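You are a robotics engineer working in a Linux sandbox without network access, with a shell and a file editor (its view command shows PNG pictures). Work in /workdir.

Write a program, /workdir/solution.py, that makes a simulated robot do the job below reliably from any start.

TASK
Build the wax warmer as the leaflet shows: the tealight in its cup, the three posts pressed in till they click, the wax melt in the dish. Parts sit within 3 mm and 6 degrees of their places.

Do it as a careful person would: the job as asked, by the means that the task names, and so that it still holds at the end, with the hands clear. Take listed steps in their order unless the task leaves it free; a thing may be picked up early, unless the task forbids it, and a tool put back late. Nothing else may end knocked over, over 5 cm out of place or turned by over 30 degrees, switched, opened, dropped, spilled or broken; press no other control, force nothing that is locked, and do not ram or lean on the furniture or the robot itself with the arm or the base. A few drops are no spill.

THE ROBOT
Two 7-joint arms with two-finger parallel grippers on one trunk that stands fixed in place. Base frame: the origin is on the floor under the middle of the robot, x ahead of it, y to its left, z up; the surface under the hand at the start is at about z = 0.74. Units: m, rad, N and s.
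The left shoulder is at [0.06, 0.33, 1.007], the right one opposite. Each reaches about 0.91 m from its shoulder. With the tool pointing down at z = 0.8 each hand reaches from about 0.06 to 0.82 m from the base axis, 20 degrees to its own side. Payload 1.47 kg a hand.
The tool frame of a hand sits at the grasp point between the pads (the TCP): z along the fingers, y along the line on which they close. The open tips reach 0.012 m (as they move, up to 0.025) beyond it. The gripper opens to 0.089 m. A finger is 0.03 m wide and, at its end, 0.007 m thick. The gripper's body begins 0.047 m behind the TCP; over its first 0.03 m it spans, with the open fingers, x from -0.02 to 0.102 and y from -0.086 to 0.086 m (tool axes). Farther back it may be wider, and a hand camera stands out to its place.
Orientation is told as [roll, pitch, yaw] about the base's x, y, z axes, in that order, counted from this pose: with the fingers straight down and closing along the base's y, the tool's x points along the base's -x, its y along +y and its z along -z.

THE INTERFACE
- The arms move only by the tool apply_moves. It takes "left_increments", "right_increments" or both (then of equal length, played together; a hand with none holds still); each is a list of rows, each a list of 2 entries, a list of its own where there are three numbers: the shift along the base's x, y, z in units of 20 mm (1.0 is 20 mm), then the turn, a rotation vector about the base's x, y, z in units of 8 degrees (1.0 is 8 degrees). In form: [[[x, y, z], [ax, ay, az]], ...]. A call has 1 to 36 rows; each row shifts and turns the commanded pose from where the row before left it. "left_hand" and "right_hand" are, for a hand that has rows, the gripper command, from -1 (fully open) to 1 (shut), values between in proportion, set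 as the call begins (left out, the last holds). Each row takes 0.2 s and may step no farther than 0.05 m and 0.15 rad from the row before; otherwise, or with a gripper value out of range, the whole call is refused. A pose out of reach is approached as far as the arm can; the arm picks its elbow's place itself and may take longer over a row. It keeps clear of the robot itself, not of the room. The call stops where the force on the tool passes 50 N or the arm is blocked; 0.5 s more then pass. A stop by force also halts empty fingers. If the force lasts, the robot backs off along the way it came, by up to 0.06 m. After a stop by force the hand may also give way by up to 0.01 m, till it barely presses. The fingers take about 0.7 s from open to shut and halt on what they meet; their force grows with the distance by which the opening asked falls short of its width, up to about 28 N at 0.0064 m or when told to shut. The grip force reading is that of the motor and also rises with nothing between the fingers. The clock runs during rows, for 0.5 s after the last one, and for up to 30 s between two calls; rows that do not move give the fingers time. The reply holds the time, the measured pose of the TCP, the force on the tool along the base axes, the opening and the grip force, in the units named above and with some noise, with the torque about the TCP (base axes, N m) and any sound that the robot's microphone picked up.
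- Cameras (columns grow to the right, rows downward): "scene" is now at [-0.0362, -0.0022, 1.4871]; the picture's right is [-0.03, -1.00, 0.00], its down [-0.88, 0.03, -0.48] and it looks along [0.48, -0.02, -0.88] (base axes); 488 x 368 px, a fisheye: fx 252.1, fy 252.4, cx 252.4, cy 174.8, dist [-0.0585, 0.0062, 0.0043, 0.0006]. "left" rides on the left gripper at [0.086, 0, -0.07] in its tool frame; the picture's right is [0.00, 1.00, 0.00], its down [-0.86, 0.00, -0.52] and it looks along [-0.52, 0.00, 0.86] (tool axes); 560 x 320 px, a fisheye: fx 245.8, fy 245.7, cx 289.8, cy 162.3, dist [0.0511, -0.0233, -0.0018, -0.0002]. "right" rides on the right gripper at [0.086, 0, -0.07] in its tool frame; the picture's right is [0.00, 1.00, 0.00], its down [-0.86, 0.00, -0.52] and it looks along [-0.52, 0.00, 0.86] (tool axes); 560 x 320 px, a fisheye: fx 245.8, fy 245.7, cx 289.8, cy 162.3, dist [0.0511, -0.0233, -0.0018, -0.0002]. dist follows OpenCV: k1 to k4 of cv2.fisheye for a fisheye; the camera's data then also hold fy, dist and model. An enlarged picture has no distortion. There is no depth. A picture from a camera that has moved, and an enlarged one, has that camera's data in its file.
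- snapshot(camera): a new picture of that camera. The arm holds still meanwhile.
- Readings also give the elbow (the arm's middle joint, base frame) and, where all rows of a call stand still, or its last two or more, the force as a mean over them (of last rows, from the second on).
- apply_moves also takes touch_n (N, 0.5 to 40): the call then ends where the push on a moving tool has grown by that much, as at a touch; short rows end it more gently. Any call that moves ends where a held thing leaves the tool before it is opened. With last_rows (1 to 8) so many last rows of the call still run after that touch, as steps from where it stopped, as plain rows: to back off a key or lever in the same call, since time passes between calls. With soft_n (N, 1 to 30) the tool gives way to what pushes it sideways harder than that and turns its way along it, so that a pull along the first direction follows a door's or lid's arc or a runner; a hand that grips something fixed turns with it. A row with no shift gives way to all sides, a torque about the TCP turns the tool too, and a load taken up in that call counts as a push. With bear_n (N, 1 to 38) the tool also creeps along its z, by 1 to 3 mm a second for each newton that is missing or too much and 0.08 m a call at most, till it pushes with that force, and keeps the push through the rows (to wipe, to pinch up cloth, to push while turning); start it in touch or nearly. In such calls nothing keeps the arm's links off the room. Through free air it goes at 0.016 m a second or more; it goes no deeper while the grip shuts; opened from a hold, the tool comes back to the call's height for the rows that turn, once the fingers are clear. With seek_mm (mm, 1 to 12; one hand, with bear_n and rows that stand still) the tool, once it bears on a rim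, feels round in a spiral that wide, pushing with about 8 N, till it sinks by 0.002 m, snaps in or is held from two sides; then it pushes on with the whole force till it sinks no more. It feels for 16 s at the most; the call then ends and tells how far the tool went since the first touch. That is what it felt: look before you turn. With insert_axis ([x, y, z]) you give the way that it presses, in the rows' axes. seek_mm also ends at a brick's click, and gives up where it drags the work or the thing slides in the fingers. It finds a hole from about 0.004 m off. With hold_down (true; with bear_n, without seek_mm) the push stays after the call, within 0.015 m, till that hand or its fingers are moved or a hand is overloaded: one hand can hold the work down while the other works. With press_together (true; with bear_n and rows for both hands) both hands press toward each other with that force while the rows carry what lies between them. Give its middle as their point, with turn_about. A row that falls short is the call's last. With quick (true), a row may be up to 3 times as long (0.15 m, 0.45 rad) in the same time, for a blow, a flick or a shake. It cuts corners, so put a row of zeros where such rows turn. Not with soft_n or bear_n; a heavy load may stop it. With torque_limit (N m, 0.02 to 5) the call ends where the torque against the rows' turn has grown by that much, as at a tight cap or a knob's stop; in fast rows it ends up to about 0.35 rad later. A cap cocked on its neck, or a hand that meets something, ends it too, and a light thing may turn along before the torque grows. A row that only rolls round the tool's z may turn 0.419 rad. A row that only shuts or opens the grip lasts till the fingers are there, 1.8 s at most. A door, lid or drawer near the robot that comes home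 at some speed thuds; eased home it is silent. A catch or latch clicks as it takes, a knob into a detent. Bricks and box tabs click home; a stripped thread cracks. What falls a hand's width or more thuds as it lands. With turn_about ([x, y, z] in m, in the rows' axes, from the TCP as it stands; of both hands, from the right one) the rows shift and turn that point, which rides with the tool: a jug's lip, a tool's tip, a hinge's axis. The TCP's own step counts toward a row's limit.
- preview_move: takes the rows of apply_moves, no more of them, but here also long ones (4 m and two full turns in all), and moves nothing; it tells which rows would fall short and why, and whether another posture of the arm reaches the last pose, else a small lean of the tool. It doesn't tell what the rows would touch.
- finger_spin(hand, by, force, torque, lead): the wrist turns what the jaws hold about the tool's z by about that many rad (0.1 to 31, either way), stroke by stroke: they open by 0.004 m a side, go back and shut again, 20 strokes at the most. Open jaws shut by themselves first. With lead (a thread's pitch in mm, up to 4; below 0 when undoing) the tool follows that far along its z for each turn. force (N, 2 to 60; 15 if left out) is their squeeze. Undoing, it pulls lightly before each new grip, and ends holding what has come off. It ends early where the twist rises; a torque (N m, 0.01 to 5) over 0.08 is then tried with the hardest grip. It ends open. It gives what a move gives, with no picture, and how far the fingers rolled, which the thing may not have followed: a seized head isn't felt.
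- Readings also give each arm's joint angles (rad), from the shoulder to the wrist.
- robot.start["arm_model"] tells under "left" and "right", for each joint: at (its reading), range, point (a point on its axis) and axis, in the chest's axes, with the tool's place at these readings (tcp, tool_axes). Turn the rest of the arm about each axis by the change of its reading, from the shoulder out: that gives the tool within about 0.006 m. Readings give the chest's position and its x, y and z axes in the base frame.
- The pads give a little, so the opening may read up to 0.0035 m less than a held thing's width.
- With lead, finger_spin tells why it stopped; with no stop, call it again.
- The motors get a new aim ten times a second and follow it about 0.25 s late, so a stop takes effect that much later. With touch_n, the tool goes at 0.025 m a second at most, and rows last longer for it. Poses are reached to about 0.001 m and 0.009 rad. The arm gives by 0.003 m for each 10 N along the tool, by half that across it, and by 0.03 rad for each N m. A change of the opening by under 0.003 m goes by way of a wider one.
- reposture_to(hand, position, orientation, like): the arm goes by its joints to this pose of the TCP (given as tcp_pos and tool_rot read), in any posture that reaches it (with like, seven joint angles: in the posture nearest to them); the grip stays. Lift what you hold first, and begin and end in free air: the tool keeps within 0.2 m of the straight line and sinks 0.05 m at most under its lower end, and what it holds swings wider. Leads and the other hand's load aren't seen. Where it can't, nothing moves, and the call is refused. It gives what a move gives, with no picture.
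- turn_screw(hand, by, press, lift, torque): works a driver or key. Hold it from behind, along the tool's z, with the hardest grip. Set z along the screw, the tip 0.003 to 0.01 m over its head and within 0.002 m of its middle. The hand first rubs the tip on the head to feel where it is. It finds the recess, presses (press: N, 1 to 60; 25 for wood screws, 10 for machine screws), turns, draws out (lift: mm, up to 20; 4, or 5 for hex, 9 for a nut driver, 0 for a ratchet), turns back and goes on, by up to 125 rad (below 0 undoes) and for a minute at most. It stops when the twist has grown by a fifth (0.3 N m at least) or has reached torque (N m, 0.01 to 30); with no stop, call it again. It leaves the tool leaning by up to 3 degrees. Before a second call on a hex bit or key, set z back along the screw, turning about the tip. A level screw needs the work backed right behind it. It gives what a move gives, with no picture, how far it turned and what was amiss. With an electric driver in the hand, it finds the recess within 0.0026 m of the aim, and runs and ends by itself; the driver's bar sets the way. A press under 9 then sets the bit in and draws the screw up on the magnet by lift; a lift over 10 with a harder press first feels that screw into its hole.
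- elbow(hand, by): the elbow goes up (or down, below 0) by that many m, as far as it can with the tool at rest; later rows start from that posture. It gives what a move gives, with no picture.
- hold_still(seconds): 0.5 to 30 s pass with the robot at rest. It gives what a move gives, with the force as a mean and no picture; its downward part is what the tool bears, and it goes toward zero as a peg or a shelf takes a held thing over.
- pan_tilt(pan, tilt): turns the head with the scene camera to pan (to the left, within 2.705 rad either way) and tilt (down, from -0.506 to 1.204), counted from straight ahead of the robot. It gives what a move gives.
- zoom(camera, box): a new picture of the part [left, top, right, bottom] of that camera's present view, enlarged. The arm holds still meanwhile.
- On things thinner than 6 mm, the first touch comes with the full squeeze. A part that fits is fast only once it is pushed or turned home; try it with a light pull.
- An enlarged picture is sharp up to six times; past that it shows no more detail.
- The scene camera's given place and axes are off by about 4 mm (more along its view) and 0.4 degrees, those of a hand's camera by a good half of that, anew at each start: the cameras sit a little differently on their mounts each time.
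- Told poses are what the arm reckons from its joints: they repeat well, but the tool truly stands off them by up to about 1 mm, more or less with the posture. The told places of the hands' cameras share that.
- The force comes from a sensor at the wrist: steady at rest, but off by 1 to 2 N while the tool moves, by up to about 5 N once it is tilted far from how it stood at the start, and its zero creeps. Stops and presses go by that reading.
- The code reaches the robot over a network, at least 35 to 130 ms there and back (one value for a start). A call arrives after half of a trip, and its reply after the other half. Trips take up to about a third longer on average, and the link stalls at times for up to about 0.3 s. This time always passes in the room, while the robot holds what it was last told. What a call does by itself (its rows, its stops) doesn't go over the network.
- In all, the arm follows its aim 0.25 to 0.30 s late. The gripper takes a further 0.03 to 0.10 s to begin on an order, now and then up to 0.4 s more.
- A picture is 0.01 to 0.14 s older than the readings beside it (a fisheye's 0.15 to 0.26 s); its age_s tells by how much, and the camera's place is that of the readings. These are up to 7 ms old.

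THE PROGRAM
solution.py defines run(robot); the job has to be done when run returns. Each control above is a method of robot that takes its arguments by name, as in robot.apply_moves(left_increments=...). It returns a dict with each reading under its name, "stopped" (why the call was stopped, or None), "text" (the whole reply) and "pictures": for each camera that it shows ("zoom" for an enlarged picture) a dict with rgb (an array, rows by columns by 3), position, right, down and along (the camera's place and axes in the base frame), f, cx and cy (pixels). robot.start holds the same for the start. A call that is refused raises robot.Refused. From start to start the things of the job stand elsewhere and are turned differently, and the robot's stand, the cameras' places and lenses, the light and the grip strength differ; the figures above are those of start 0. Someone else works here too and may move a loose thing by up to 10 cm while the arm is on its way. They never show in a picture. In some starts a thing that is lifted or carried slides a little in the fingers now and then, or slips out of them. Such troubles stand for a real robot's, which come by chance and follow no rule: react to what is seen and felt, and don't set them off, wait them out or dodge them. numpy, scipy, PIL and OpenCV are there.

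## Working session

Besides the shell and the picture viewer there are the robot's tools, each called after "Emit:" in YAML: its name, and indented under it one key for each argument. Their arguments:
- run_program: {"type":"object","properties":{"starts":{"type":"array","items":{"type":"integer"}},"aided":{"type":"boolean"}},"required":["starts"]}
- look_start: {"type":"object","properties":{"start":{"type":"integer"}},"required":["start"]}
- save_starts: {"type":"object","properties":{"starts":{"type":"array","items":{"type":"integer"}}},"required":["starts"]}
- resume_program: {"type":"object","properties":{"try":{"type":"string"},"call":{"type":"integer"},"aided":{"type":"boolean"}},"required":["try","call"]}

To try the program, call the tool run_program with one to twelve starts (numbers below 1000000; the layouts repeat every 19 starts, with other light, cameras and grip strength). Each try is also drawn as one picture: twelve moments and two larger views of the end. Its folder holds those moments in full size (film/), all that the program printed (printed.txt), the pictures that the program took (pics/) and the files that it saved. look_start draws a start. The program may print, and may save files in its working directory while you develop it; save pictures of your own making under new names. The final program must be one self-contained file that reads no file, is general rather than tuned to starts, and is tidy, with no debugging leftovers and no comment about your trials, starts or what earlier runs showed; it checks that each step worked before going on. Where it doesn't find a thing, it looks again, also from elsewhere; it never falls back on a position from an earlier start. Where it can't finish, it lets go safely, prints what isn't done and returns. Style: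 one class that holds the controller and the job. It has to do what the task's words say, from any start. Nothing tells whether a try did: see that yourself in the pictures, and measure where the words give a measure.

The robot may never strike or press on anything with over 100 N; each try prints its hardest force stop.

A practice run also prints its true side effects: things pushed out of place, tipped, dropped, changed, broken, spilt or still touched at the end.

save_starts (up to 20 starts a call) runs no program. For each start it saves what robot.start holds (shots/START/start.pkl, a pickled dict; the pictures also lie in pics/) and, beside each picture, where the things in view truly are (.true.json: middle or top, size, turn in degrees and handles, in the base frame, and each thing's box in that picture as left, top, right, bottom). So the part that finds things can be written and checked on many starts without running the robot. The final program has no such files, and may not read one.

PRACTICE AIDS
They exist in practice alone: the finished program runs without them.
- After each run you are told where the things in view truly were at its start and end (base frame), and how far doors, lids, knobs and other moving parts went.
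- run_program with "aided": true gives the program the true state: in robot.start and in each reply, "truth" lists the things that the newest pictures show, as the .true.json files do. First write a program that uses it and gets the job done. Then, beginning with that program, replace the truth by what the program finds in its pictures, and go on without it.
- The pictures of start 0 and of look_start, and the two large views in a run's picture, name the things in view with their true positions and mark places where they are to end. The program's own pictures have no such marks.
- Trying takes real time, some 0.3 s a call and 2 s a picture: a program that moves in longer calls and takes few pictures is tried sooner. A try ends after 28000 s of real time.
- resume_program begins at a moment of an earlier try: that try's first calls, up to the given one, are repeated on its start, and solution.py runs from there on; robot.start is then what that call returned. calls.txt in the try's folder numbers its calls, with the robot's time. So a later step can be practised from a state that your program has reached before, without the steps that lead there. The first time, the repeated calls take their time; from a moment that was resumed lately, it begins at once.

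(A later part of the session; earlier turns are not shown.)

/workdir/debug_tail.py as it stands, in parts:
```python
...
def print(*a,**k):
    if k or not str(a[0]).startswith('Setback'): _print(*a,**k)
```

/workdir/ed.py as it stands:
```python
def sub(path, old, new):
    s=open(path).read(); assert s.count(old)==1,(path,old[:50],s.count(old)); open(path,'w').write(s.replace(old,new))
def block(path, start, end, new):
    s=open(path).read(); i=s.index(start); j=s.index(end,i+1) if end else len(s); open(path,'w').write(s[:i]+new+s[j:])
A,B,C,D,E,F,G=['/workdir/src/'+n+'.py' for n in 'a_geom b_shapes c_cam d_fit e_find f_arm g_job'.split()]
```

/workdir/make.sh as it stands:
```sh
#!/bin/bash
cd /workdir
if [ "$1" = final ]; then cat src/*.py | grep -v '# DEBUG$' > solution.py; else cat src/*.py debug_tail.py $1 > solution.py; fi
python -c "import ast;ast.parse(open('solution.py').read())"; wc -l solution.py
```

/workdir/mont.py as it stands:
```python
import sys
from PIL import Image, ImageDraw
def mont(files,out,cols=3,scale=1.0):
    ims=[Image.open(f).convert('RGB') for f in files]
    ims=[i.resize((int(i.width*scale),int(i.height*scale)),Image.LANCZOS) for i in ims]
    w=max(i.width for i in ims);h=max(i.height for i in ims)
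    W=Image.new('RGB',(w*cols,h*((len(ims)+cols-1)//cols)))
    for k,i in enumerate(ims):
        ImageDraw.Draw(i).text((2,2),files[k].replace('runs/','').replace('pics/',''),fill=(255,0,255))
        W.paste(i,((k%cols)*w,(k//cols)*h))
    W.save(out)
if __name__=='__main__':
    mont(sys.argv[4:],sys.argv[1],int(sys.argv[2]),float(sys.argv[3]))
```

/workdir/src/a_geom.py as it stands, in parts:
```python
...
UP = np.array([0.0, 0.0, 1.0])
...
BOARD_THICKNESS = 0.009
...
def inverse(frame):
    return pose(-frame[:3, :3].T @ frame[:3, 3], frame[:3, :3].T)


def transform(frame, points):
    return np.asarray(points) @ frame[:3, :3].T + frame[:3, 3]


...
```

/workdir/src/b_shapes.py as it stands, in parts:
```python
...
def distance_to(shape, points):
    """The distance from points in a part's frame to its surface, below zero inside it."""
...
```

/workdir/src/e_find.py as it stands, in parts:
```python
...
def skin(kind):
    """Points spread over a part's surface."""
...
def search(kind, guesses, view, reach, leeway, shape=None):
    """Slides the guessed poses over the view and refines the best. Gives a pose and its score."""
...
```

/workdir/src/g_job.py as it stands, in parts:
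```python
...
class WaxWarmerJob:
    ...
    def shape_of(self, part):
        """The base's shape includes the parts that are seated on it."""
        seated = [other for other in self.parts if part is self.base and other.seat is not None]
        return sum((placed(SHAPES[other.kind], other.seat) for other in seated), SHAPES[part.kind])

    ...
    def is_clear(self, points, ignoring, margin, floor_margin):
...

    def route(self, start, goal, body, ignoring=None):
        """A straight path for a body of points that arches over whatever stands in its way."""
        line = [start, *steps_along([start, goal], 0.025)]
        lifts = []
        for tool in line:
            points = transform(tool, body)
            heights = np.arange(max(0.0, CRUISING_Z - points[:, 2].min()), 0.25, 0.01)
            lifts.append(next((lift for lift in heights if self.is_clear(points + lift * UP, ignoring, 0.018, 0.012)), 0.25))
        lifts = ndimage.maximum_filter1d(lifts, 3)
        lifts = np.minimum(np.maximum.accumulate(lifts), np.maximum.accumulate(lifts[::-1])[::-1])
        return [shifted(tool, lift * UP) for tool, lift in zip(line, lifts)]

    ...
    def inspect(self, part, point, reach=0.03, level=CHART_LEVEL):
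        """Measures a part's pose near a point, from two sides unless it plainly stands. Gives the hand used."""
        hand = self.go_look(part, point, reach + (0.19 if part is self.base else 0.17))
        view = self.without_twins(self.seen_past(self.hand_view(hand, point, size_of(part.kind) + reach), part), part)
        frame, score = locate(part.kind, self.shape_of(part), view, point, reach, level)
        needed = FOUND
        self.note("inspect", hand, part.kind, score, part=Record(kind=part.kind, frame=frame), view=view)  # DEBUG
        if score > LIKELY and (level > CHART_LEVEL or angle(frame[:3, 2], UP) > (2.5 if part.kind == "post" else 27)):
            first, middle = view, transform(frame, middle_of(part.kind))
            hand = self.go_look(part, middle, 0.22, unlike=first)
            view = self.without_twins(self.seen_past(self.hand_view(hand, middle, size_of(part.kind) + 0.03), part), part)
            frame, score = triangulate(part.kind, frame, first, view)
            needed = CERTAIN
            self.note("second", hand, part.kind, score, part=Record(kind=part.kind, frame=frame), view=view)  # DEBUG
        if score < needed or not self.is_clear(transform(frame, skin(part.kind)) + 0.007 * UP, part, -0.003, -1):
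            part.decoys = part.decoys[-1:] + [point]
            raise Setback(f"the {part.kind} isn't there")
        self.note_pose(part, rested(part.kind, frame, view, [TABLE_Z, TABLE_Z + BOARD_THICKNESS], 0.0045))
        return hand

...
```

```bash
cd /workdir && python - <<'P'
from ed import *
sub(G,'''        if score < needed or not self.is_clear(transform(frame, skin(part.kind)) + 0.007 * UP, part, -0.003, -1):
''','''        if score < needed or (part is not self.base and self.is_buried(transform(frame, skin(part.kind)))):
''')
sub(G,'''    def route(self, start''','''    def is_buried(self, points):
        """Whether any of the points lies well inside the table, the base or what is seated on it."""
        points = transform(inverse(self.base.frame), points) + 0.008 * UP
        return points[:, 2].min() < -BOARD_THICKNESS or distance_to(self.shape_of(self.base), points).min() < -0.003

    def route(self, start''')
P
grep -h 'warmer base' -A3 shots/*/pics/000_scene.true.json | head -8; python - <<'P'
import json,glob
for f in sorted(glob.glob('/workdir/shots/*/pics/*scene.true.json')):
    T=json.load(open(f)); T=T if isinstance(T,list) else T.get('things',T)
    print([ (t.get('centre') or t.get('middle')) for t in T if t['name']=='warmer base'],end='')
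P
```

```text
{"time_s": 0.0, "things": [{"name": "warmer base", "centre": [0.655, -0.103, 0.76], "size": [0.126, 0.126, 0.04], "yaw": -94.0, "tilt": 0, "foot_top_z": [0.74, 0.78], "box": [255, 96, 287, 123]}, {"name": "amber candle cup", "centre": [0.505, -0.095, 0.747], "size": [0.046, 0.046, 0.015], "yaw": -131.0, "tilt": 0, "foot_top_z": [0.74, 0.755], "box": [266, 134, 279, 146]}, {"name": "white tealight", "centre": [0.765, -0.175, 0.752], "size": [0.038, 0.038, 0.025], "yaw": -157.0, "tilt": 0, "foot_top_z": [0.74, 0.765], "box": [281, 88, 290, 97]}, {"name": "three-armed ring", "centre": [0.471, 0.113, 0.745], "size": [0.092, 0.082, 0.01], "yaw": -80.0, "tilt": 0, "foot_top_z": [0.74, 0.75], "box": [203, 141, 229, 163]}, {"name": "melt dish", "centre": [0.728, -0.25, 0.761], "size": [0.058, 0.058, 0.024], "yaw": 161.0, "tilt": 0, "foot_top_z": [0.749, 0.773], "box": [297, 90, 312, 101]}, {"name": "flower wax melt", "centre": [0.533, -0.288, 0.749], "size": [0.034, 0.034, 0.018], "yaw": -140.0, "tilt": 0, "foot_top_z": [0.74, 0.758], "box": [317, 130, 327, 138]}, {"name": "brass post", "centre": [0.737, 0.165, 0.794], "size": [0.01, 0.01, 0.091], "yaw": 90.0, "tilt": 0, "foot_top_z": [0.749, 0.84]}, {"name": "brass post", "centre": [0.737, 0.105, 0.794], "size": [0.01, 0.01, 0.091], "yaw": 90.0, "tilt": 0, "foot_top_z": [0.749, 0.84]}, {"name": "brass post", "centre": [0.737, 0.045, 0.794], "size": [0.01, 0.01, 0.091], "yaw": 90.0, "tilt": 0, "foot_top_z": [0.749, 0.84]}, {"name": "post board", "centre": [0.675, 0.105, 0.754], "size": [0.19, 0.2, 0.029], "yaw": -90.0, "tilt": 0, "foot_top_z": [0.74, 0.769], "box": [194, 91, 243, 130]}, {"name": "dish board", "centre": [0.675, -0.335, 0.744], "size": [0.19, 0.2, 0.009], "yaw": -90.0, "tilt": 0, "foot_top_z": [0.74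, 0.749], "box": [301, 90, 352, 128]}]}
--
{"time_s": 0.0, "things": [{"name": "warmer base", "centre": [0.563, -0.018, 0.76], "size": [0.126, 0.126, 0.04], "yaw": 57.0, "tilt": 0, "foot_top_z": [0.74, 0.78], "box": [255, 138, 289, 168]}, {"name": "amber candle cup", "centre": [0.597, -0.157, 0.756], "size": [0.046, 0.046, 0.015], "yaw": -135.0, "tilt": 0, "foot_top_z": [0.749, 0.764], "box": [302, 143, 314, 155]}, {"name": "white tealight", "centre": [0.72, -0.347, 0.757], "size": [0.038, 0.038, 0.025], "yaw": 46.0, "tilt": 16, "foot_top_z": [0.738, 0.776], "box": [344, 126, 354, 137]}, {"name": "three-armed ring", "centre": [0.574, 0.192, 0.754], "size": [0.092, 0.082, 0.01], "yaw": -61.0, "tilt": 0, "foot_top_z": [0.749, 0.759], "box": [208, 138, 232, 159]}, {"name": "melt dish", "centre": [0.422, -0.228, 0.752], "size": [0.058, 0.058, 0.024], "yaw": -124.0, "tilt": 0, "foot_top_z": [0.74, 0.764], "box": [321, 181, 337, 197]}, {"name": "flower wax melt", "centre": [0.577, -0.324, 0.758], "size": [0.034, 0.034, 0.018], "yaw": -24.0, "tilt": 0, "foot_top_z": [0.749, 0.767], "box": [344, 153, 353, 161]}, {"name": "brass post", "centre": [0.687, 0.265, 0.794], "size": [0.01, 0.01, 0.091], "yaw": 90.0, "tilt": 0, "foot_top_z": [0.749, 0.84]}, {"name": "brass post", "centre": [0.687, 0.205, 0.794], "size": [0.01, 0.01, 0.091], "yaw": 90.0, "tilt": 0, "foot_top_z": [0.749, 0.84]}, {"name": "brass post", "centre": [0.687, 0.145, 0.794], "size": [0.01, 0.01, 0.091], "yaw": 90.0, "tilt": 0, "foot_top_z": [0.749, 0.84]}, {"name": "post board", "centre": [0.625, 0.205, 0.754], "size": [0.19, 0.2, 0.029], "yaw": -90.0, "tilt": 0, "foot_top_z": [0.74, 0.769], "box": [189, 119, 243, 160]}, {"name": "dish board", "centre": [0.625, -0.235, 0.744], "size": [0.19, 0.2, 0.009], "yaw": -90.0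, "tilt": 0, "foot_top_z": [0.74, 0.749], "box": [301, 127, 351, 170]}]}
--
{"time_s": 0.0, "things": [{"name": "warmer base", "centre": [0.702, -0.071, 0.76], "size": [0.126, 0.126, 0.04], "yaw": -17.0, "tilt": 0, "foot_top_z": [0.74, 0.78], "box": [306, 73, 339, 101]}, {"name": "amber candle cup", "centre": [0.523, -0.046, 0.747], "size": [0.046, 0.046, 0.015], "yaw": -129.0, "tilt": 0, "foot_top_z": [0.74, 0.755], "box": [303, 112, 318, 125]}, {"name": "white tealight", "centre": [0.629, -0.302, 0.761], "size": [0.038, 0.038, 0.025], "yaw": 71.0, "tilt": 0, "foot_top_z": [0.749, 0.774], "box": [370, 109, 379, 120]}, {"name": "three-armed ring", "centre": [0.593, 0.167, 0.754], "size": [0.092, 0.082, 0.01], "yaw": 178.0, "tilt": 0, "foot_top_z": [0.749, 0.759], "box": [246, 81, 269, 99]}, {"name": "melt dish", "centre": [0.761, -0.362, 0.761], "size": [0.058, 0.058, 0.024], "yaw": -80.0, "tilt": 0, "foot_top_z": [0.749, 0.773], "box": [379, 88, 393, 101]}, {"name": "flower wax melt", "centre": [0.673, -0.417, 0.749], "size": [0.034, 0.034, 0.018], "yaw": -88.0, "tilt": 0, "foot_top_z": [0.74, 0.758], "box": [393, 112, 400, 121]}, {"name": "brass post", "centre": [0.737, 0.215, 0.794], "size": [0.01, 0.01, 0.091], "yaw": 90.0, "tilt": 0, "foot_top_z": [0.749, 0.84]}, {"name": "brass post", "centre": [0.737, 0.155, 0.794], "size": [0.01, 0.01, 0.091], "yaw": 90.0, "tilt": 0, "foot_top_z": [0.749, 0.84]}, {"name": "brass post", "centre": [0.737, 0.095, 0.794], "size": [0.01, 0.01, 0.091], "yaw": 90.0, "tilt": 0, "foot_top_z": [0.749, 0.84]}, {"name": "teal t-shirt", "centre": [0.673, 0.484, 0.79], "corners": [[0.586, 0.398, 0.811], [0.768, 0.382, 0.759], [0.754, 0.579, 0.748], [0.628, 0.602, 0.754]], "top_z": 0.885, "own_corners": [[0.772, 0.441, 0.746], [0.74, 0.46, 0.745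], [0.77, 0.524, 0.775], [0.77, 0.509, 0.748]], "lies_open": 0.12, "neck": [0.615, 0.506, 0.822], "box": [165, 40, 224, 78]}, {"name": "washing basket", "centre": [0.67, 0.49, 0.782], "size": [0.3, 0.23, 0.085], "yaw": -90.0, "tilt": 0, "foot_top_z": [0.74, 0.825], "box": [146, 34, 232, 96]}, {"name": "dish board", "centre": [0.675, -0.285, 0.744], "size": [0.19, 0.2, 0.009], "yaw": -90.0, "tilt": 0, "foot_top_z": [0.74, 0.749], "box": [344, 83, 391, 133]}]}
--
{"time_s": 0.0, "things": [{"name": "warmer base", "centre": [0.615, -0.03, 0.76], "size": [0.126, 0.126, 0.04], "yaw": -85.0, "tilt": 0, "foot_top_z": [0.74, 0.78], "box": [157, 246, 192, 278]}, {"name": "amber candle cup", "centre": [0.729, -0.114, 0.747], "size": [0.046, 0.046, 0.015], "yaw": 13.0, "tilt": 0, "foot_top_z": [0.74, 0.755], "box": [181, 232, 192, 242]}, {"name": "white tealight", "centre": [0.641, -0.169, 0.761], "size": [0.038, 0.038, 0.025], "yaw": -31.0, "tilt": 0, "foot_top_z": [0.749, 0.774], "box": [200, 240, 209, 250]}, {"name": "three-armed ring", "centre": [0.485, -0.057, 0.745], "size": [0.092, 0.082, 0.01], "yaw": -94.0, "tilt": 0, "foot_top_z": [0.74, 0.75], "box": [180, 276, 208, 301]}, {"name": "melt dish", "centre": [0.667, -0.242, 0.761], "size": [0.058, 0.058, 0.024], "yaw": 10.0, "tilt": 0, "foot_top_z": [0.749, 0.773], "box": [211, 228, 226, 241]}, {"name": "flower wax melt", "centre": [0.591, -0.367, 0.749], "size": [0.034, 0.034, 0.018], "yaw": -20.0, "tilt": 0, "foot_top_z": [0.74, 0.758], "box": [250, 236, 259, 244]}, {"name": "brass post", "centre": [0.687, 0.265, 0.794], "size": [0.01, 0.01, 0.091], "yaw": 90.0, "tilt": 0, "foot_top_z": [0.749, 0.84], "box": [97, 253, 107, 265]}, {"name": "brass post", "centre": [0.687, 0.205, 0.794], "size": [0.01, 0.01, 0.091], "yaw": 90.0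, "tilt": 0, "foot_top_z": [0.749, 0.84], "box": [110, 250, 119, 263]}, {"name": "brass post", "centre": [0.687, 0.145, 0.794], "size": [0.01, 0.01, 0.091], "yaw": 90.0, "tilt": 0, "foot_top_z": [0.749, 0.84], "box": [124, 246, 131, 259]}, {"name": "teal t-shirt", "centre": [0.623, 0.534, 0.79], "corners": [[0.536, 0.448, 0.811], [0.718, 0.432, 0.759], [0.704, 0.629, 0.748], [0.578, 0.652, 0.754]], "top_z": 0.885, "own_corners": [[0.722, 0.491, 0.746], [0.69, 0.51, 0.745], [0.72, 0.574, 0.775], [0.72, 0.559, 0.748]], "lies_open": 0.12, "neck": [0.564, 0.556, 0.822], "box": [23, 250, 89, 325]}, {"name": "washing basket", "centre": [0.62, 0.54, 0.782], "size": [0.3, 0.23, 0.085], "yaw": -90.0, "tilt": 0, "foot_top_z": [0.74, 0.825], "box": [5, 235, 106, 348]}, {"name": "dish board", "centre": [0.625, -0.235, 0.744], "size": [0.19, 0.2, 0.009], "yaw": -90.0, "tilt": 0, "foot_top_z": [0.74, 0.749], "box": [192, 222, 254, 272]}]}
--
[[0.655, -0.103, 0.76]][[0.563, -0.018, 0.76]][[0.702, -0.071, 0.76]][[0.615, -0.03, 0.76]][[0.581, -0.082, 0.76]][[0.587, 0.001, 0.76]][[0.471, -0.079, 0.76]][[0.598, 0.042, 0.76]][[0.702, -0.132, 0.76]][[0.497, 0.019, 0.76]][[0.714, -0.028, 0.76]][[0.662, 0.005, 0.76]][[0.621, 0.005, 0.76]][[0.742, -0.137, 0.76]][[0.456, 0.028, 0.76]][[0.582, -0.036, 0.76]][[0.572, 0.077, 0.76]][[0.461, 0.006, 0.76]][[0.656, -0.048, 0.76]]
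```

```bash
cd /workdir && python - <<'P'
from ed import *
sub(G,'''        return points[:, 2].min() < -BOARD_THICKNESS or distance_to(self.shape_of(self.base), points).min() < -0.003
''','''        return np.minimum(points[:, 2], distance_to(self.shape_of(self.base), points)).min() < -0.003
''')
P
for f in runs/02[0-9]_*/log.txt runs/03*/log.txt; do python - $f <<'P'
import sys,re
L=open(sys.argv[1]).read().splitlines()
for i,l in enumerate(L):
    if 'has moved' in l or "isn't where it was" in l:
        pre=[x for x in L[:i] if ' inspect ' in x][-1]; post=[x for x in L[i:] if ' inspect ' in x][:1]
        print(sys.argv[1][5:-8],l.split('SETBACK')[1],re.search(r'err \[.*?\]',L[i-1])[0] if 'err' in L[i-1] else '',re.search(r'tilt \S+ \S+',pre)[0] if 'tilt' in pre else '','->',re.search(r'tilt \S+ \S+',post[0])[0] if post and 'tilt' in post[0] else '')
P
done
```

```text
021_start16  the melt has moved err [-40.   29.4   0.3] tilt 0.5 0 -> tilt 0.6 0
022_start0  the post has moved err [ 8.1  0.4 -0.3] tilt 90.6 90 -> tilt 89.5 90
022_start5  the tealight has moved err [-29.3 -65.3   0.7] tilt 0.9 0 -> tilt 0.8 0
024_start41  the cup has moved err [-22.3 -97.    0.6] tilt 0.2 0 -> tilt 0.2 0
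024_start44  the tealight has moved err [33.3 47.5  3.3] tilt 16.1 16 -> tilt 0.8 0
024_start49  the ring has moved err [0.7 3.6 9.1] tilt 35.1 23 -> tilt 22.9 23
024_start52  the base isn't where it was  tilt 0.2 0 -> tilt 0.2 0
024_start54  the cup has moved err [43.5 41.6  0.5] tilt 0.0 0 -> tilt 0.1 0
025_start58  the tealight has moved err [-103.9    2.6    4.1] tilt 15.7 16 -> tilt 0.7 0
025_start59  the melt has moved err [-0.3 -0.1  3.9] tilt 45.3 134 -> tilt 45.2 134
025_start72  the melt has moved err [5.4 2.3 7.5] tilt 42.9 45 -> tilt 21.9 45
026_start67  the melt has moved err [67.7 30.   0.3] tilt 0.7 0 -> tilt 0.7 0
027_start79  the cup has moved err [-37.6 -49.4   0.7] tilt 0.3 0 -> tilt 0.2 0
028_start83  the tealight has moved err [238.1  -2.9  17.2] tilt 24.3 90 -> tilt 23.7 90
028_start86  the melt has moved err [-74.8 -19.3   0.3] tilt 0.4 180 -> tilt 0.4 180
029_start100  the melt has moved err [ 44.6 -31.9   0.3] tilt 0.6 0 -> tilt 0.5 0
029_start113  the ring has moved err [ 59.7 -16.2   0.1] tilt 0.2 0 -> tilt 0.2 0
029_start98  the cup has moved err [-51.6 -51.1   0.6] tilt 0.3 0 -> tilt 0.4 0
030_start104  the tealight has moved err [-26.4  54.3   5.2] tilt 24.6 24 -> tilt 0.7 0
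030_start107  the melt has moved err [-75.6 -33.2   0.3] tilt 0.4 0 -> tilt 0.4 0
030_start109  the melt has moved err [-19.7 -55.2   0.3] tilt 0.4 0 -> tilt 0.6 0
032_start117  the dish has moved err [ 45.6 -25.8   0.1] tilt 0.3 0 -> tilt 0.3 0
032_start120  the ring has moved err [21.5 56.8  0.8] tilt 0.3 0 -> tilt 0.4 0
032_start123  the dish has moved err [-44.  -30.9   0.1] tilt 0.3 0 -> tilt 0.3 0
032_start126  the ring has moved err [ 56.2 -48.9   0.3] tilt 0.3 0 -> tilt 0.4 0
```

```bash
cd /workdir && for f in runs/0[123]*/log.txt; do python - $f <<'P'
import sys,re,os
L=open(sys.argv[1]).read().splitlines()
C={}
try:
    for l in open(sys.argv[1][:-7]+'calls.txt'):
        w=l.split()
        if w[0].isdigit(): C[int(w[0])]=float(w[1])
except Exception: pass
for i,l in enumerate(L):
    if 'left the tool' in l or "isn't between" in l:
        g=[x for x in L[:i] if ' grip ' in x]
        if not g: continue
        try: c0=int(g[-1].split()[1][1:])
        except Exception: continue
        k=[x for x in L[:i] if ' inspect ' in x][-1].split()[4]
        print(sys.argv[1][5:-8],k,l.split('SETBACK')[-1][:30],[round(C[c0+j]-C[c0],1) for j in range(1,6) if c0+j in C],l.split()[1],c0)
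P
done; ls runs | wc -l
```

```text
017_start17 tealight  stopped in row 8 (right hand) [1.8, 3.9, 5.7, 7.7, 11.3] c68 64
018_start2 melt  stopped in row 14 (right hand [1.9, 5.3, 7.4, 9.5, 12.9] c211 207
021_start12 ring  stopped in row 8 (right hand) [1.8, 3.4, 5.6, 7.4, 9.4] c189 184
022_start0 post  the held thing left the tool [1.8, 3.4, 7.1, 8.3, 10.3] c97 88
022_start0 post  the held thing left the tool [1.8, 3.4, 5.9, 7.5, 9.4] c154 145
022_start0 post  the held thing left the tool [1.8, 3.4, 4.5, 6.1, 7.9] c253 244
022_start12 post  the held thing left the tool [1.8, 3.4, 5.8, 7.4, 9.2] c96 87
022_start4 post  the held thing left the tool [1.7, 3.4, 5.9, 7.5, 9.3] c98 89
022_start4 post  the held thing left the tool [1.8, 3.4, 4.5, 6.1, 7.9] c148 139
022_start4 post  the held thing left the tool [1.8, 3.4, 6.0, 7.6, 9.6] c197 188
022_start5 post  stopped in row 12 (left hand) [1.8, 3.5, 6.4, 8.3, 10.3] c105 100
022_start5 post  the held thing left the tool [1.8, 3.5, 5.2, 6.8, 8.7] c158 149
022_start5 post  stopped in row 1 (left hand): [1.9, 3.3, 4.1, 6.0, 8.0] c187 182
022_start5 post  the held thing left the tool [1.8, 3.5, 8.1, 9.4, 11.2] c238 229
024_start37 cup  the held thing left the tool [1.8, 3.2, 5.2, 6.8, 8.8] c41 32
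024_start37 tealight  the held thing left the tool [1.8, 3.3, 6.0, 7.6, 9.6] c91 82
024_start37 ring  stopped in row 6 (right hand) [1.8, 3.9, 5.8, 7.8, 11.8] c232 228
024_start37 ring  the held thing left the tool [1.8, 3.7, 5.9, 7.5, 9.5] c254 245
024_start37 dish  the held thing left the tool [1.8, 3.2, 7.0, 8.6, 10.6] c318 309
024_start37 melt  the held thing left the tool [1.7, 3.2, 5.0, 6.6, 8.6] c375 366
024_start41 cup  the held thing left the tool [1.8, 3.2, 4.2, 5.9, 7.9] c53 44
024_start41 tealight  the held thing left the tool [1.8, 3.2, 4.1, 5.7, 7.7] c104 95
024_start41 ring  the held thing left the tool [1.8, 3.3, 6.5, 8.1, 10.0] c246 237
024_start41 dish  the held thing left the tool [1.8, 3.2, 5.0, 6.7, 8.9] c303 294
024_start41 melt  the held thing left the tool [1.7, 3.2, 5.8, 7.3, 9.3] c356 347
024_start44 cup  the held thing left the tool [1.8, 3.2, 4.4, 6.1, 8.1] c39 30
024_start44 tealight  the held thing left the tool [1.8, 3.3, 5.5, 7.1, 9.1] c102 93
024_start44 ring  the held thing left the tool [1.8, 3.1, 6.3, 7.9, 9.9] c241 232
024_start44 dish  the held thing left the tool [1.8, 3.9, 5.3, 6.9, 8.9] c302 293
024_start44 melt  the held thing left the tool [1.8, 3.2, 4.8, 6.4, 8.4] c360 351
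024_start49 cup  the held thing left the tool [1.9, 3.4, 4.6, 6.3, 8.3] c40 31
024_start49 tealight  the held thing left the tool [2.0, 3.5, 4.9, 6.6, 8.6] c90 81
024_start49 ring  the held thing left the tool [1.9, 3.4, 5.2, 6.9, 9.0] c236 227
024_start49 dish  the held thing left the tool [1.9, 3.4, 6.5, 8.1, 10.1] c302 293
024_start49 melt  the held thing left the tool [1.9, 3.4, 6.3, 7.9, 10.0] c360 351
024_start52 cup  the held thing left the tool [1.9, 3.3, 6.0, 7.6, 9.6] c38 29
024_start52 tealight  the held thing left the tool [1.9, 3.3, 5.8, 7.4, 9.4] c130 121
024_start52 ring  the held thing left the tool [1.8, 3.5, 5.8, 7.4, 9.4] c275 266
024_start52 dish  the held thing left the tool [1.8, 3.3, 6.7, 8.4, 10.6] c327 318
024_start52 melt  the held thing left the tool [1.8, 3.3, 4.3, 6.2, 8.2] c378 369
024_start54 cup  the held thing left the tool [1.8, 3.2, 5.0, 6.6, 8.6] c50 41
024_start54 tealight  the held thing left the tool [1.8, 3.2, 4.8, 6.4, 8.4] c106 97
024_start54 ring  the held thing left the tool [1.8, 3.3, 5.9, 7.4, 9.4] c248 239
024_start54 dish  the held thing left the tool [1.8, 3.3, 5.9, 7.5, 9.7] c298 289
024_start54 melt  the held thing left the tool [1.8, 3.2, 4.6, 6.2, 8.2] c349 340
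025_start59 melt  the melt isn't between the fi [1.9, 3.9, 7.5, 7.6, 8.0] c437 435
025_start72 melt  the melt isn't between the fi [2.1, 4.1, 6.5, 6.5, 6.9] c376 374
028_start83 tealight  the tealight isn't between th [1.9, 4.0, 8.5, 9.4, 9.6] c178 176
029_start102 ring  stopped in row 12 (left hand) [1.8, 3.3, 6.1, 7.9, 9.9] c233 228
030_start109 dish  stopped in row 6 (right hand) [2.1, 3.9, 6.0, 8.8, 9.7] c208 205
030_start112 post  stopped in row 17 (left hand) [1.8, 3.5, 7.3, 9.1, 11.2] c94 89
032_start129 post  stopped in row 8 (left hand): [1.8, 3.4, 5.5, 7.3, 9.2] c253 248
103
```

```bash
cd /workdir && sed -i 's/^PLAN=.*/PLAN=dict(cup=None,tealight=None,ring=None,dish=None,melt=None)/' h_drop.py && ./make.sh h_drop.py
```

```text
1559 solution.py
```

Emit:
run_program:
  starts: [115,118,121,124,127,130]
  aided: true

```text
start 115: the program ran to its end; ended at 828 s after 433 calls; force stops 0; side effects: none; picture: runs/033_start115/film.png
truly, at the start (base frame, m): warmer base middle [0.563, -0.018, 0.76], turned 57.0 degrees; amber candle cup middle [0.597, -0.157, 0.756], turned -135.0 degrees; white tealight middle [0.72, -0.347, 0.757], turned 46.0 degrees; three-armed ring middle [0.574, 0.192, 0.754], turned -61.0 degrees; melt dish middle [0.422, -0.228, 0.752], turned -124.0 degrees; flower wax melt middle [0.577, -0.324, 0.758], turned -24.0 degrees; brass post middle [0.687, 0.265, 0.794], turned 90.0 degrees; brass post middle [0.687, 0.205, 0.794], turned 90.0 degrees; brass post middle [0.687, 0.145, 0.794], turned 90.0 degrees; dish board middle [0.625, -0.235, 0.744], turned -90.0 degrees; teal t-shirt middle [0.623, 0.534, 0.79], its own corners (two of the hem, then the upper outer ends) [[0.722, 0.491, 0.746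], [0.69, 0.51, 0.745], [0.72, 0.574, 0.775], [0.72, 0.559, 0.748]], the middle of its top edge [0.564, 0.556, 0.822], 12% lying open; washing basket middle [0.62, 0.54, 0.782], turned -90.0 degrees; folded teal t-shirt middle [0.679, -0.579, 0.769], turned -89.0 degrees; folded teal t-shirt middle [0.696, -0.574, 0.749], turned -91.0 degrees
truly, at the end (base frame, m): warmer base middle [0.563, -0.018, 0.76], turned 57.0 degrees; amber candle cup middle [0.562, -0.017, 0.773], turned -111.0 degrees; white tealight middle [0.563, -0.017, 0.782], turned -118.0 degrees; three-armed ring middle [0.562, -0.029, 0.849], turned 177.0 degrees; melt dish middle [0.563, -0.019, 0.859], turned -105.0 degrees; flower wax melt middle [0.564, -0.018, 0.867], turned -19.0 degrees; brass post middle [0.561, -0.062, 0.812], turned 57.0 degrees; brass post middle [0.602, 0.002, 0.812], turned 72.0 degrees; brass post middle [0.526, 0.006, 0.812], turned 72.0 degrees; teal t-shirt middle [0.623, 0.534, 0.79], its own corners (two of the hem, then the upper outer ends) [[0.722, 0.491, 0.746], [0.69, 0.51, 0.745], [0.72, 0.574, 0.775], [0.72, 0.559, 0.748]], the middle of its top edge [0.564, 0.556, 0.822], 12% lying open; washing basket middle [0.62, 0.54, 0.782], turned -90.0 degrees; folded teal t-shirt middle [0.679, -0.579, 0.769], turned -89.0 degrees; dish board middle [0.625, -0.235, 0.744], turned -90.0 degrees; folded teal t-shirt middle [0.696, -0.574, 0.749], turned -91.0 degrees; post board middle [0.625, 0.205, 0.754], turned -90.0 degrees
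The wax warmer is built.

start 118: the program ran to its end; ended at 607 s after 389 calls; force stops 0; side effects: none; picture: runs/033_start118/film.png
truly, at the start (base frame, m): warmer base middle [0.742, -0.137, 0.76], turned 1.0 degrees; amber candle cup middle [0.559, -0.314, 0.753], turned -81.0 degrees; white tealight middle [0.527, -0.15, 0.752], turned 159.0 degrees; three-armed ring middle [0.591, 0.017, 0.754], turned -17.0 degrees; melt dish middle [0.568, -0.45, 0.753], turned -105.0 degrees; flower wax melt middle [0.683, -0.457, 0.749], turned 67.0 degrees; brass post middle [0.737, 0.165, 0.794], turned 90.0 degrees; brass post middle [0.737, 0.105, 0.794], turned 90.0 degrees; brass post middle [0.737, 0.045, 0.794], turned 90.0 degrees; post board middle [0.675, 0.105, 0.754], turned -90.0 degrees; teal t-shirt middle [0.673, 0.434, 0.79], its own corners (two of the hem, then the upper outer ends) [[0.772, 0.391, 0.746], [0.74, 0.41, 0.745], [0.77, 0.474, 0.775], [0.77, 0.459, 0.748]], the middle of its top edge [0.615, 0.456, 0.822], 12% lying open; washing basket middle [0.67, 0.44, 0.782], turned -90.0 degrees
truly, at the end (base frame, m): warmer base middle [0.742, -0.137, 0.76], turned 1.0 degrees; amber candle cup middle [0.742, -0.137, 0.773], turned 89.0 degrees; white tealight middle [0.742, -0.137, 0.782], turned 83.0 degrees; three-armed ring middle [0.591, 0.017, 0.754], turned -17.0 degrees; melt dish middle [0.568, -0.45, 0.753], turned -105.0 degrees; flower wax melt middle [0.683, -0.457, 0.749], turned 67.0 degrees; brass post middle [0.737, 0.165, 0.794], turned 90.0 degrees; brass post middle [0.737, 0.105, 0.794], turned 90.0 degrees; brass post middle [0.737, 0.045, 0.794], turned 90.0 degrees; teal t-shirt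 middle [0.673, 0.434, 0.79], its own corners (two of the hem, then the upper outer ends) [[0.772, 0.391, 0.746], [0.74, 0.41, 0.745], [0.77, 0.474, 0.775], [0.77, 0.459, 0.748]], the middle of its top edge [0.615, 0.456, 0.822], 12% lying open; washing basket middle [0.67, 0.44, 0.782], turned -90.0 degrees; dish board middle [0.675, -0.335, 0.744], turned -90.0 degrees
Not done: not in place are tealight, post, post, post, ring, dish, melt

start 121: the program ran to its end; ended at 792 s after 466 calls; force stops 0; side effects: none; picture: runs/033_start121/film.png
truly, at the start (base frame, m): warmer base middle [0.572, 0.077, 0.76], turned -97.0 degrees; amber candle cup middle [0.557, -0.094, 0.756], turned -76.0 degrees; white tealight middle [0.528, -0.224, 0.761], turned 46.0 degrees; three-armed ring middle [0.385, 0.19, 0.745], turned 77.0 degrees; melt dish middle [0.396, -0.051, 0.752], turned 149.0 degrees; flower wax melt middle [0.439, -0.132, 0.749], turned 44.0 degrees; brass post middle [0.637, 0.365, 0.794], turned 90.0 degrees; brass post middle [0.637, 0.305, 0.794], turned 90.0 degrees; brass post middle [0.637, 0.245, 0.794], turned 90.0 degrees; post board middle [0.575, 0.305, 0.754], turned -90.0 degrees; dish board middle [0.575, -0.135, 0.744], turned -90.0 degrees
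truly, at the end (base frame, m): warmer base middle [0.572, 0.077, 0.76], turned -97.0 degrees; amber candle cup middle [0.572, 0.076, 0.773], turned -90.0 degrees; white tealight middle [0.573, 0.075, 0.782], turned 7.0 degrees; three-armed ring middle [0.385, 0.19, 0.745], turned 77.0 degrees; melt dish middle [0.396, -0.051, 0.752], turned 149.0 degrees; flower wax melt middle [0.439, -0.132, 0.749], turned 44.0 degrees; brass post middle [0.637, 0.365, 0.794], turned 90.0 degrees; brass post middle [0.637, 0.305, 0.794], turned 90.0 degrees; brass post middle [0.637, 0.245, 0.794], turned 90.0 degrees; folded teal t-shirt middle [0.629, -0.479, 0.769], turned -89.0 degrees; folded teal t-shirt middle [0.646, -0.474, 0.749], turned -91.0 degrees; post board middle [0.575, 0.305, 0.754], turned -90.0 degrees; teal t-shirt middle [0.573, 0.634, 0.79], its own corners (two of the hem, then the upper outer ends) [[0.672, 0.591, 0.746], [0.64, 0.61, 0.745], [0.67, 0.674, 0.775], [0.67, 0.659, 0.748]], the middle of its top edge [0.514, 0.656, 0.822], 12% lying open; washing basket middle [0.57, 0.64, 0.782], turned -90.0 degrees; dish board middle [0.575, -0.135, 0.744], turned -90.0 degrees
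Not done: not in place are tealight, post, post, post, ring, dish, melt

start 124: the program ran to its end; ended at 1883 s after 547 calls; force stops 0; side effects: none; picture: runs/033_start124/film.png
truly, at the start (base frame, m): warmer base middle [0.702, -0.071, 0.76], turned -17.0 degrees; amber candle cup middle [0.523, -0.046, 0.747], turned -129.0 degrees; white tealight middle [0.629, -0.302, 0.761], turned 71.0 degrees; three-armed ring middle [0.593, 0.167, 0.754], turned 178.0 degrees; melt dish middle [0.761, -0.362, 0.761], turned -80.0 degrees; flower wax melt middle [0.673, -0.417, 0.749], turned -88.0 degrees; brass post middle [0.737, 0.215, 0.794], turned 90.0 degrees; brass post middle [0.737, 0.155, 0.794], turned 90.0 degrees; brass post middle [0.737, 0.095, 0.794], turned 90.0 degrees; post board middle [0.675, 0.155, 0.754], turned -90.0 degrees
truly, at the end (base frame, m): warmer base middle [0.702, -0.071, 0.76], turned -17.0 degrees; amber candle cup middle [0.702, -0.07, 0.773], turned -90.0 degrees; white tealight middle [0.668, -0.156, 0.759], turned 153.0 degrees; three-armed ring middle [0.593, 0.167, 0.754], turned 178.0 degrees; melt dish middle [0.761, -0.362, 0.761], turned -80.0 degrees; flower wax melt middle [0.673, -0.417, 0.749], turned -88.0 degrees; brass post middle [0.737, 0.215, 0.794], turned 90.0 degrees; brass post middle [0.737, 0.155, 0.794], turned 90.0 degrees; brass post middle [0.737, 0.095, 0.794], turned 90.0 degrees; teal t-shirt middle [0.673, 0.484, 0.79], its own corners (two of the hem, then the upper outer ends) [[0.772, 0.441, 0.746], [0.74, 0.46, 0.745], [0.77, 0.524, 0.775], [0.77, 0.509, 0.748]], the middle of its top edge [0.615, 0.506, 0.822], 12% lying open; washing basket middle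 [0.67, 0.49, 0.782], turned -90.0 degrees; dish board middle [0.675, -0.285, 0.744], turned -90.0 degrees; folded teal t-shirt middle [0.729, -0.629, 0.769], turned -89.0 degrees
Not done: not in place are tealight, post, post, post, ring, dish, melt

start 127: the program ran to its end; ended at 1191 s after 560 calls; force stops 0; side effects: none; picture: runs/033_start127/film.png
truly, at the start (base frame, m): warmer base middle [0.587, 0.001, 0.76], turned 172.0 degrees; amber candle cup middle [0.368, -0.327, 0.747], turned 73.0 degrees; white tealight middle [0.536, -0.246, 0.761], turned 56.0 degrees; three-armed ring middle [0.382, 0.122, 0.745], turned -31.0 degrees; melt dish middle [0.615, -0.142, 0.761], turned 22.0 degrees; flower wax melt middle [0.461, -0.205, 0.754], turned 58.0 degrees; brass post middle [0.637, 0.265, 0.794], turned 90.0 degrees; brass post middle [0.637, 0.205, 0.794], turned 90.0 degrees; brass post middle [0.637, 0.145, 0.794], turned 90.0 degrees; teal t-shirt middle [0.573, 0.534, 0.79], its own corners (two of the hem, then the upper outer ends) [[0.672, 0.491, 0.746], [0.64, 0.51, 0.745], [0.67, 0.574, 0.775], [0.67, 0.559, 0.748]], the middle of its top edge [0.514, 0.556, 0.822], 12% lying open; dish board middle [0.575, -0.235, 0.744], turned -90.0 degrees; washing basket middle [0.57, 0.54, 0.782], turned -90.0 degrees
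truly, at the end (base frame, m): warmer base middle [0.587, 0.001, 0.76], turned 172.0 degrees; amber candle cup middle [0.587, 0.001, 0.773], turned 64.0 degrees; white tealight middle [0.588, 0.001, 0.782], turned 71.0 degrees; three-armed ring middle [0.597, 0.004, 0.849], turned -68.0 degrees; melt dish middle [0.587, -0.001, 0.859], turned -98.0 degrees; flower wax melt middle [0.588, -0.005, 0.867], turned -72.0 degrees; brass post middle [0.627, 0.018, 0.812], turned 67.0 degrees; brass post middle [0.581, -0.043, 0.812], turned 67.0 degrees; brass post middle [0.552, 0.028, 0.812], turned 67.0 degrees; teal t-shirt middle [0.573, 0.534, 0.79], its own corners (two of the hem, then the upper outer ends) [[0.672, 0.491, 0.746], [0.64, 0.51, 0.745], [0.67, 0.574, 0.775], [0.67, 0.559, 0.748]], the middle of its top edge [0.514, 0.556, 0.822], 12% lying open; washing basket middle [0.57, 0.54, 0.782], turned -90.0 degrees; folded teal t-shirt middle [0.629, -0.579, 0.769], turned -89.0 degrees; folded teal t-shirt middle [0.646, -0.574, 0.749], turned -91.0 degrees; dish board middle [0.575, -0.235, 0.744], turned -90.0 degrees; post board middle [0.575, 0.205, 0.754], turned -90.0 degrees
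Not done: not in place are melt

start 130: the program ran to its end; ended at 665 s after 336 calls; force stops 0; side effects: none; picture: runs/033_start130/film.png
truly, at the start (base frame, m): warmer base middle [0.702, -0.132, 0.76], turned -69.0 degrees; amber candle cup middle [0.755, -0.286, 0.756], turned 69.0 degrees; white tealight middle [0.55, -0.069, 0.752], turned 131.0 degrees; three-armed ring middle [0.562, 0.132, 0.752], turned -162.0 degrees; melt dish middle [0.665, -0.4, 0.761], turned 115.0 degrees; flower wax melt middle [0.553, -0.168, 0.749], turned 141.0 degrees; brass post middle [0.737, 0.165, 0.794], turned 90.0 degrees; brass post middle [0.737, 0.105, 0.794], turned 90.0 degrees; brass post middle [0.737, 0.045, 0.794], turned 90.0 degrees; dish board middle [0.684, -0.357, 0.744], turned -93.0 degrees; post board middle [0.675, 0.105, 0.754], turned -90.0 degrees; teal t-shirt middle [0.673, 0.434, 0.79], its own corners (two of the hem, then the upper outer ends) [[0.772, 0.391, 0.746], [0.74, 0.41, 0.745], [0.77, 0.474, 0.775], [0.77, 0.459, 0.748]], the middle of its top edge [0.615, 0.456, 0.822], 12% lying open
truly, at the end (base frame, m): warmer base middle [0.702, -0.132, 0.76], turned -69.0 degrees; amber candle cup middle [0.702, -0.132, 0.773], turned -162.0 degrees; white tealight middle [0.703, -0.131, 0.782], turned 125.0 degrees; three-armed ring middle [0.713, -0.128, 0.849], turned 111.0 degrees; melt dish middle [0.704, -0.132, 0.859], turned 124.0 degrees; flower wax melt middle [0.703, -0.132, 0.867], turned 143.0 degrees; brass post middle [0.743, -0.117, 0.812], turned 81.0 degrees; brass post middle [0.695, -0.176, 0.812], turned 81.0 degrees; brass post middle [0.668, -0.105, 0.812], turned 96.0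 degrees; teal t-shirt middle [0.673, 0.434, 0.79], its own corners (two of the hem, then the upper outer ends) [[0.772, 0.391, 0.746], [0.74, 0.41, 0.745], [0.77, 0.474, 0.775], [0.77, 0.459, 0.748]], the middle of its top edge [0.615, 0.456, 0.822], 12% lying open; washing basket middle [0.67, 0.44, 0.782], turned -90.0 degrees; dish board middle [0.684, -0.357, 0.744], turned -93.0 degrees
The wax warmer is built.
```

```bash
cd /workdir; grep -h -E 'DROP|VERDICT' runs/033_*/log.txt | cut -c1-130; for s in 118 121 124; do ./brief.sh runs/033_start$s | sed -n '/DROP tealight/,$p' | head -14; echo; done;  ./brief.sh runs/033_start127 | sed -n '/DROP melt/,$p' | head -24
```

```text
87s c36 DROP cup 8 9 [(array([  4., -16.,  41.]), 21)]
174s c83 DROP tealight 17 20 [(array([  52., -103.,    6.]), 180)]
494s c231 DROP ring 13 14 [(array([18., 35., 43.]), 42)]
678s c285 DROP dish 14 17 [(array([ -91., -103.,   13.]), 180)]
867s c385 DROP melt 16 20 [(array([  6., -87.,   9.]), 0)]
938s c433 VERDICT FAIL cu 1.4,-0,0 te 1.0,0,157 ri 0.0,0,0 di 1.0,0,0 me 1.0,0,0 po 0.0,0,0 po -0.2,0,0 po 0.1,0,0 t 828.1
93s c37 DROP cup 11 14 [(array([-55., -50.,  21.]), 47)]
206s c94 DROP tealight 10 13 [(array([-110.,   -7.,    6.]), 180)]
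718s c389 VERDICT FAIL cu 0.0,-0,0 te 0.0,0,180 ri 204.7,-95,11 di 358.1,-106,3 me 325.4,-118,0 po 258.0,-18,0 po 198.1,-18,0 po 1
112s c47 DROP cup 13 15 [(array([ -2., -42.,  41.]), 23)]
201s c96 DROP tealight 14 17 [(array([ -7., -87.,   5.]), 180)]
899s c466 VERDICT FAIL cu 1.0,-0,0 te 2.2,0,157 ri 207.5,-104,0 di 217.6,-107,0 me 247.7,-118,0 po 251.2,-18,0 po 193.1,-18,0 po 1
82s c36 DROP cup 10 11 [(array([-17.,   1.,  41.]), 21)]
167s c82 DROP tealight 11 14 [(array([-34., -85.,  19.]), 90)]
2102s c547 VERDICT FAIL cu 1.0,-0,0 te 91.5,-23,90 ri 250.8,-95,0 di 296.9,-98,0 me 347.2,-118,0 po 244.1,-18,0 po 184.7,-18,0 po 
94s c36 DROP cup 18 20 [(array([-30., -42.,  41.]), 23)]
194s c88 DROP tealight 11 13 [(array([ -7., -42.,  51.]), 0)]
581s c265 DROP ring 15 16 [(array([-21.,  23.,  45.]), 26)]
862s c327 DROP dish 9 13 [(array([ 101., -134.,   15.]), 170)]
1011s c415 DROP melt 14 18 [(array([ -88., -120.,    8.]), 180)]
1298s c560 VERDICT FAIL cu 0.0,-0,0 te 1.0,0,0 ri -0.6,0,0 di 2.0,0,0 me 6.1,0,180 po -0.5,0,0 po 0.4,0,0 po 0.2,0,0 t 1191.0
98s c35 DROP cup 8 11 [(array([ 22., -71.,  22.]), 53)]
214s c92 DROP tealight 9 11 [(array([-1.,  1., 42.]), 0)]
458s c203 DROP ring 15 18 [(array([-26., 104.,  16.]), 163)]
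671s c260 DROP dish 16 17 [(array([  2.,  -3., 123.]), 13)]
759s c308 DROP melt 12 13 [(array([-11.,  -3., 135.]), 42)]
806s c336 VERDICT FAIL cu 0.0,-0,0 te 1.4,0,0 ri 0.7,0,180 di 2.0,0,0 me 1.0,0,0 po -0.3,0,0 po 0.6,0,0 po -0.6,0,0 t 665.2
206s c94 DROP tealight 10 13 [(array([-110., -7., 6.]), 180)]
208s c96 SETBACK drop
213s c99 seated 0.18 [-1.1 -3.6 -0.1] 2.7 | err [108.2 4.2 35.9] tilt 2.6 180 v018
213s c99 SETBACK the tealight isn't in its seat
217s c101 inspect right tealight 0.3 | err [107.6 -42. 37.9] tilt 7.9 180 v019
222s c103 second right tealight 0.19 | err [107.2 -32.3 16.9] tilt 164.4 180 v020
240s c111 inspect right tealight 0.56 | err [-2.2 -0.5 4.3] tilt 0.4 180 v021
245s c114 check 0.45 | err [-1. -0.3 7.2] tilt 0.8 180 v022
260s c124 held 0.67 1.22 -6,0,0 [-1.3 -0.3 7. ] | err [-1.2 0.1 5.3] tilt 1.1 178 v024
273s c132 seated 0.55 [1.1 1.6 2.3] 2.8 | err [0.8 1.6 2. ] tilt 2.8 180 v027
276s c135 seated 0.55 [1.3 1.9 2.8] 2.7 | err [0.8 1.8 1.7] tilt 2.7 180 v029
279s c138 seated 0.56 [1.2 2. 2.8] 2.6 | err [0.6 1.8 1.6] tilt 2.7 180 v031
283s c141 seated 0.56 [1.5 2. 2.6] 2.6 | err [0.7 1.9 1.4] tilt 2.6 180 v033
283s c141 SETBACK the tealight doesn't sit right

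201s c96 DROP tealight 14 17 [(array([ -7., -87., 5.]), 180)]
203s c98 SETBACK drop
211s c103 seated 0.2 [ 3.6 -0.9 -0.9] 0.3 | err [10. 86.3 35.4] tilt 0.3 180 v019
211s c103 SETBACK the tealight isn't in its seat
213s c105 inspect left tealight 0.22 | err [52.9 92.2 31.7] tilt 172.9 180 v020
245s c113 inspect left tealight 0.65 | err [-1.5 1.6 5.1] tilt 0.5 180 v021
249s c116 check 0.67 | err [-0.9 1.1 6.6] tilt 0.2 180 v022
267s c126 held 0.30 0.67 -6,0,0 [-2.3 0.7 6.9] | err [-2.8 0.9 3.8] tilt 0.2 169 v024
279s c134 seated 0.32 [ 1.5 0.4 -0.6] 1.1 | err [ 1.2 0.7 -1. ] tilt 1.1 161 v027
279s c134 SETBACK the tealight isn't in its seat
282s c136 inspect left tealight 0.55 | err [-2.6 2.8 5.2] tilt 18.8 161 v028
287s c138 second left tealight 0.66 | err [-2.4 2.2 5.5] tilt 19.3 161 v029
293s c140 check 0.64 | err [-2.6 2.7 5.5] tilt 18.8 161 v030
312s c150 held 0.67 1.38 0,0,0 [ 0.2 0.1 -0.1] | err [-1. 1.2 6.2] tilt 0.6 179 v032

167s c82 DROP tealight 11 14 [(array([-34., -85., 19.]), 90)]
169s c84 SETBACK drop
172s c87 seated 0.2 [ 3.8 1.8 -1. ] 0.2 | err [37.8 86.7 21.8] tilt 0.2 90 v017
172s c87 SETBACK the tealight isn't in its seat
176s c89 inspect right tealight 0.24 | err [ 0.6 56.3 24.7] tilt 2.9 90 v018
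202s c95 spot tealight 0.42 | err [3. 4.1 0. ] tilt 95.4 90
211s c97 inspect right tealight 0.33 | err [28.4 40.4 -0.1] tilt 15.1 90 v019
237s c103 spot tealight 0.33 | err [3. 4.1 0. ] tilt 95.4 90
259s c105 spot tealight 0.39 | err [ 7.7 2. -0.4] tilt 90.0 90
268s c107 inspect right tealight 0.29 | err [43.5 41.7 8.3] tilt 19.1 90 v020
283s c109 spot tealight 0.45 | err [-133.1 7.9 -4.8] tilt 150.0 90
294s c111 inspect right tealight 0.058406279402782355 | err [-78.2 -8.1 3.5] tilt 21.7 90 v021
310s c113 spot tealight 0.4 | err [-398.2 -38.4 1.8] tilt 40.1 90
319s c115 inspect right tealight 0.2 | err [-395.6 10.4 0.8] tilt 104.1 90 v022

1011s c415 DROP melt 14 18 [(array([ -88., -120., 8.]), 180)]
1013s c417 SETBACK drop
1020s c422 seated 0.07989844515841728 [ 3.9 -5.3 0.2] 3.5 | err [ 92.5 114.3 119.8] tilt 3.5 180 yaw 22.5 v090
1020s c422 SETBACK the melt isn't in its seat
1022s c424 inspect left melt 0.14 | err [121.4 118.9 120.8] tilt 12.6 180 yaw 6.5 v091
1026s c426 inspect left melt 0.14 | err [ 85.1 128.4 37. ] tilt 22.4 180 yaw 5.0 v092
1037s c434 inspect right melt 0.74 | err [ 0.2 -0.2 5.5] tilt 0.1 180 yaw -0.7 v093
1040s c436 check 0.47 | err [2.1 0.2 9.1] tilt 1.4 180 yaw -0.8 v094
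1055s c446 held 0.71 1.24 0,0,0 [-1.4 -1.2 -3.1] | err [-0.4 0. 6.3] tilt 1.5 179 yaw -0.3 v096
1068s c455 seated 0.72 [0.2 0. 4.4] 1.1 | err [-1.4 -0.3 5.9] tilt 1.1 180 yaw -0.6 v099
1071s c458 seated 0.73 [ 0.3 -0. 4.7] 0.8 | err [-1.4 -0.3 6.3] tilt 0.9 180 yaw -0.4 v101
1074s c461 seated 0.73 [0.1 0. 4.6] 0.9 | err [-1.3 -0.2 6.2] tilt 1.0 180 yaw -0.5 v103
1078s c464 seated 0.74 [ 0.2 -0. 4.6] 0.9 | err [-1.3 -0.2 6. ] tilt 1.0 180 yaw -0.5 v105
1078s c464 SETBACK the melt doesn't sit right
1080s c466 inspect left melt 0.7 | err [-1.2 -0.7 7. ] tilt 1.5 180 yaw -0.2 v106
1083s c468 second left melt 0.75 | err [-0.9 -0.1 6.5] tilt 1.0 180 yaw -0.3 v107
1090s c471 press [-0.001 0. -0. ] 0 [0.4, 0.0, 0.7]
1098s c476 seated 0.74 [-1.2 -0. 4.7] 0.9 | err [-0.8 -0.3 6.1] tilt 1.0 180 yaw 0.5 v109
1101s c479 seated 0.73 [-1.2 -0.3 4.7] 0.9 | err [-0.9 -0.3 5.9] tilt 1.0 180 yaw 0.4 v111
1104s c482 seated 0.73 [-1.2 0.1 4.4] 0.9 | err [-0.8 -0.2 5.9] tilt 1.0 180 yaw 0.5 v113
1107s c485 seated 0.72 [-1.2 -0. 4.7] 0.9 | err [-0.8 -0.3 6.2] tilt 1.0 180 yaw 0.6 v115
1107s c485 SETBACK the melt doesn't sit right
1109s c487 inspect left melt 0.71 | err [-0.6 -0.4 6.8] tilt 1.5 180 yaw 0.9 v116
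1113s c489 second left melt 0.73 | err [-0.2 0.1 6.1] tilt 1.1 180 yaw 0.9 v117
```

```bash
cd /workdir && python mont.py pics/m.png 4 0.55 runs/033_start118/v021* runs/033_start121/v021* runs/030_start108/v009* runs/033_start124/v019* runs/033_start124/v020* runs/033_start127/v093* runs/030_start108/v051* $(ls runs/033_start130/$(sed -n '/DROP ring/,$p' runs/033_start130/log.txt | grep -B1 -m1 ' plan ' | head -1 | awk '{print $NF}')*)
```

```text
(no output)
```

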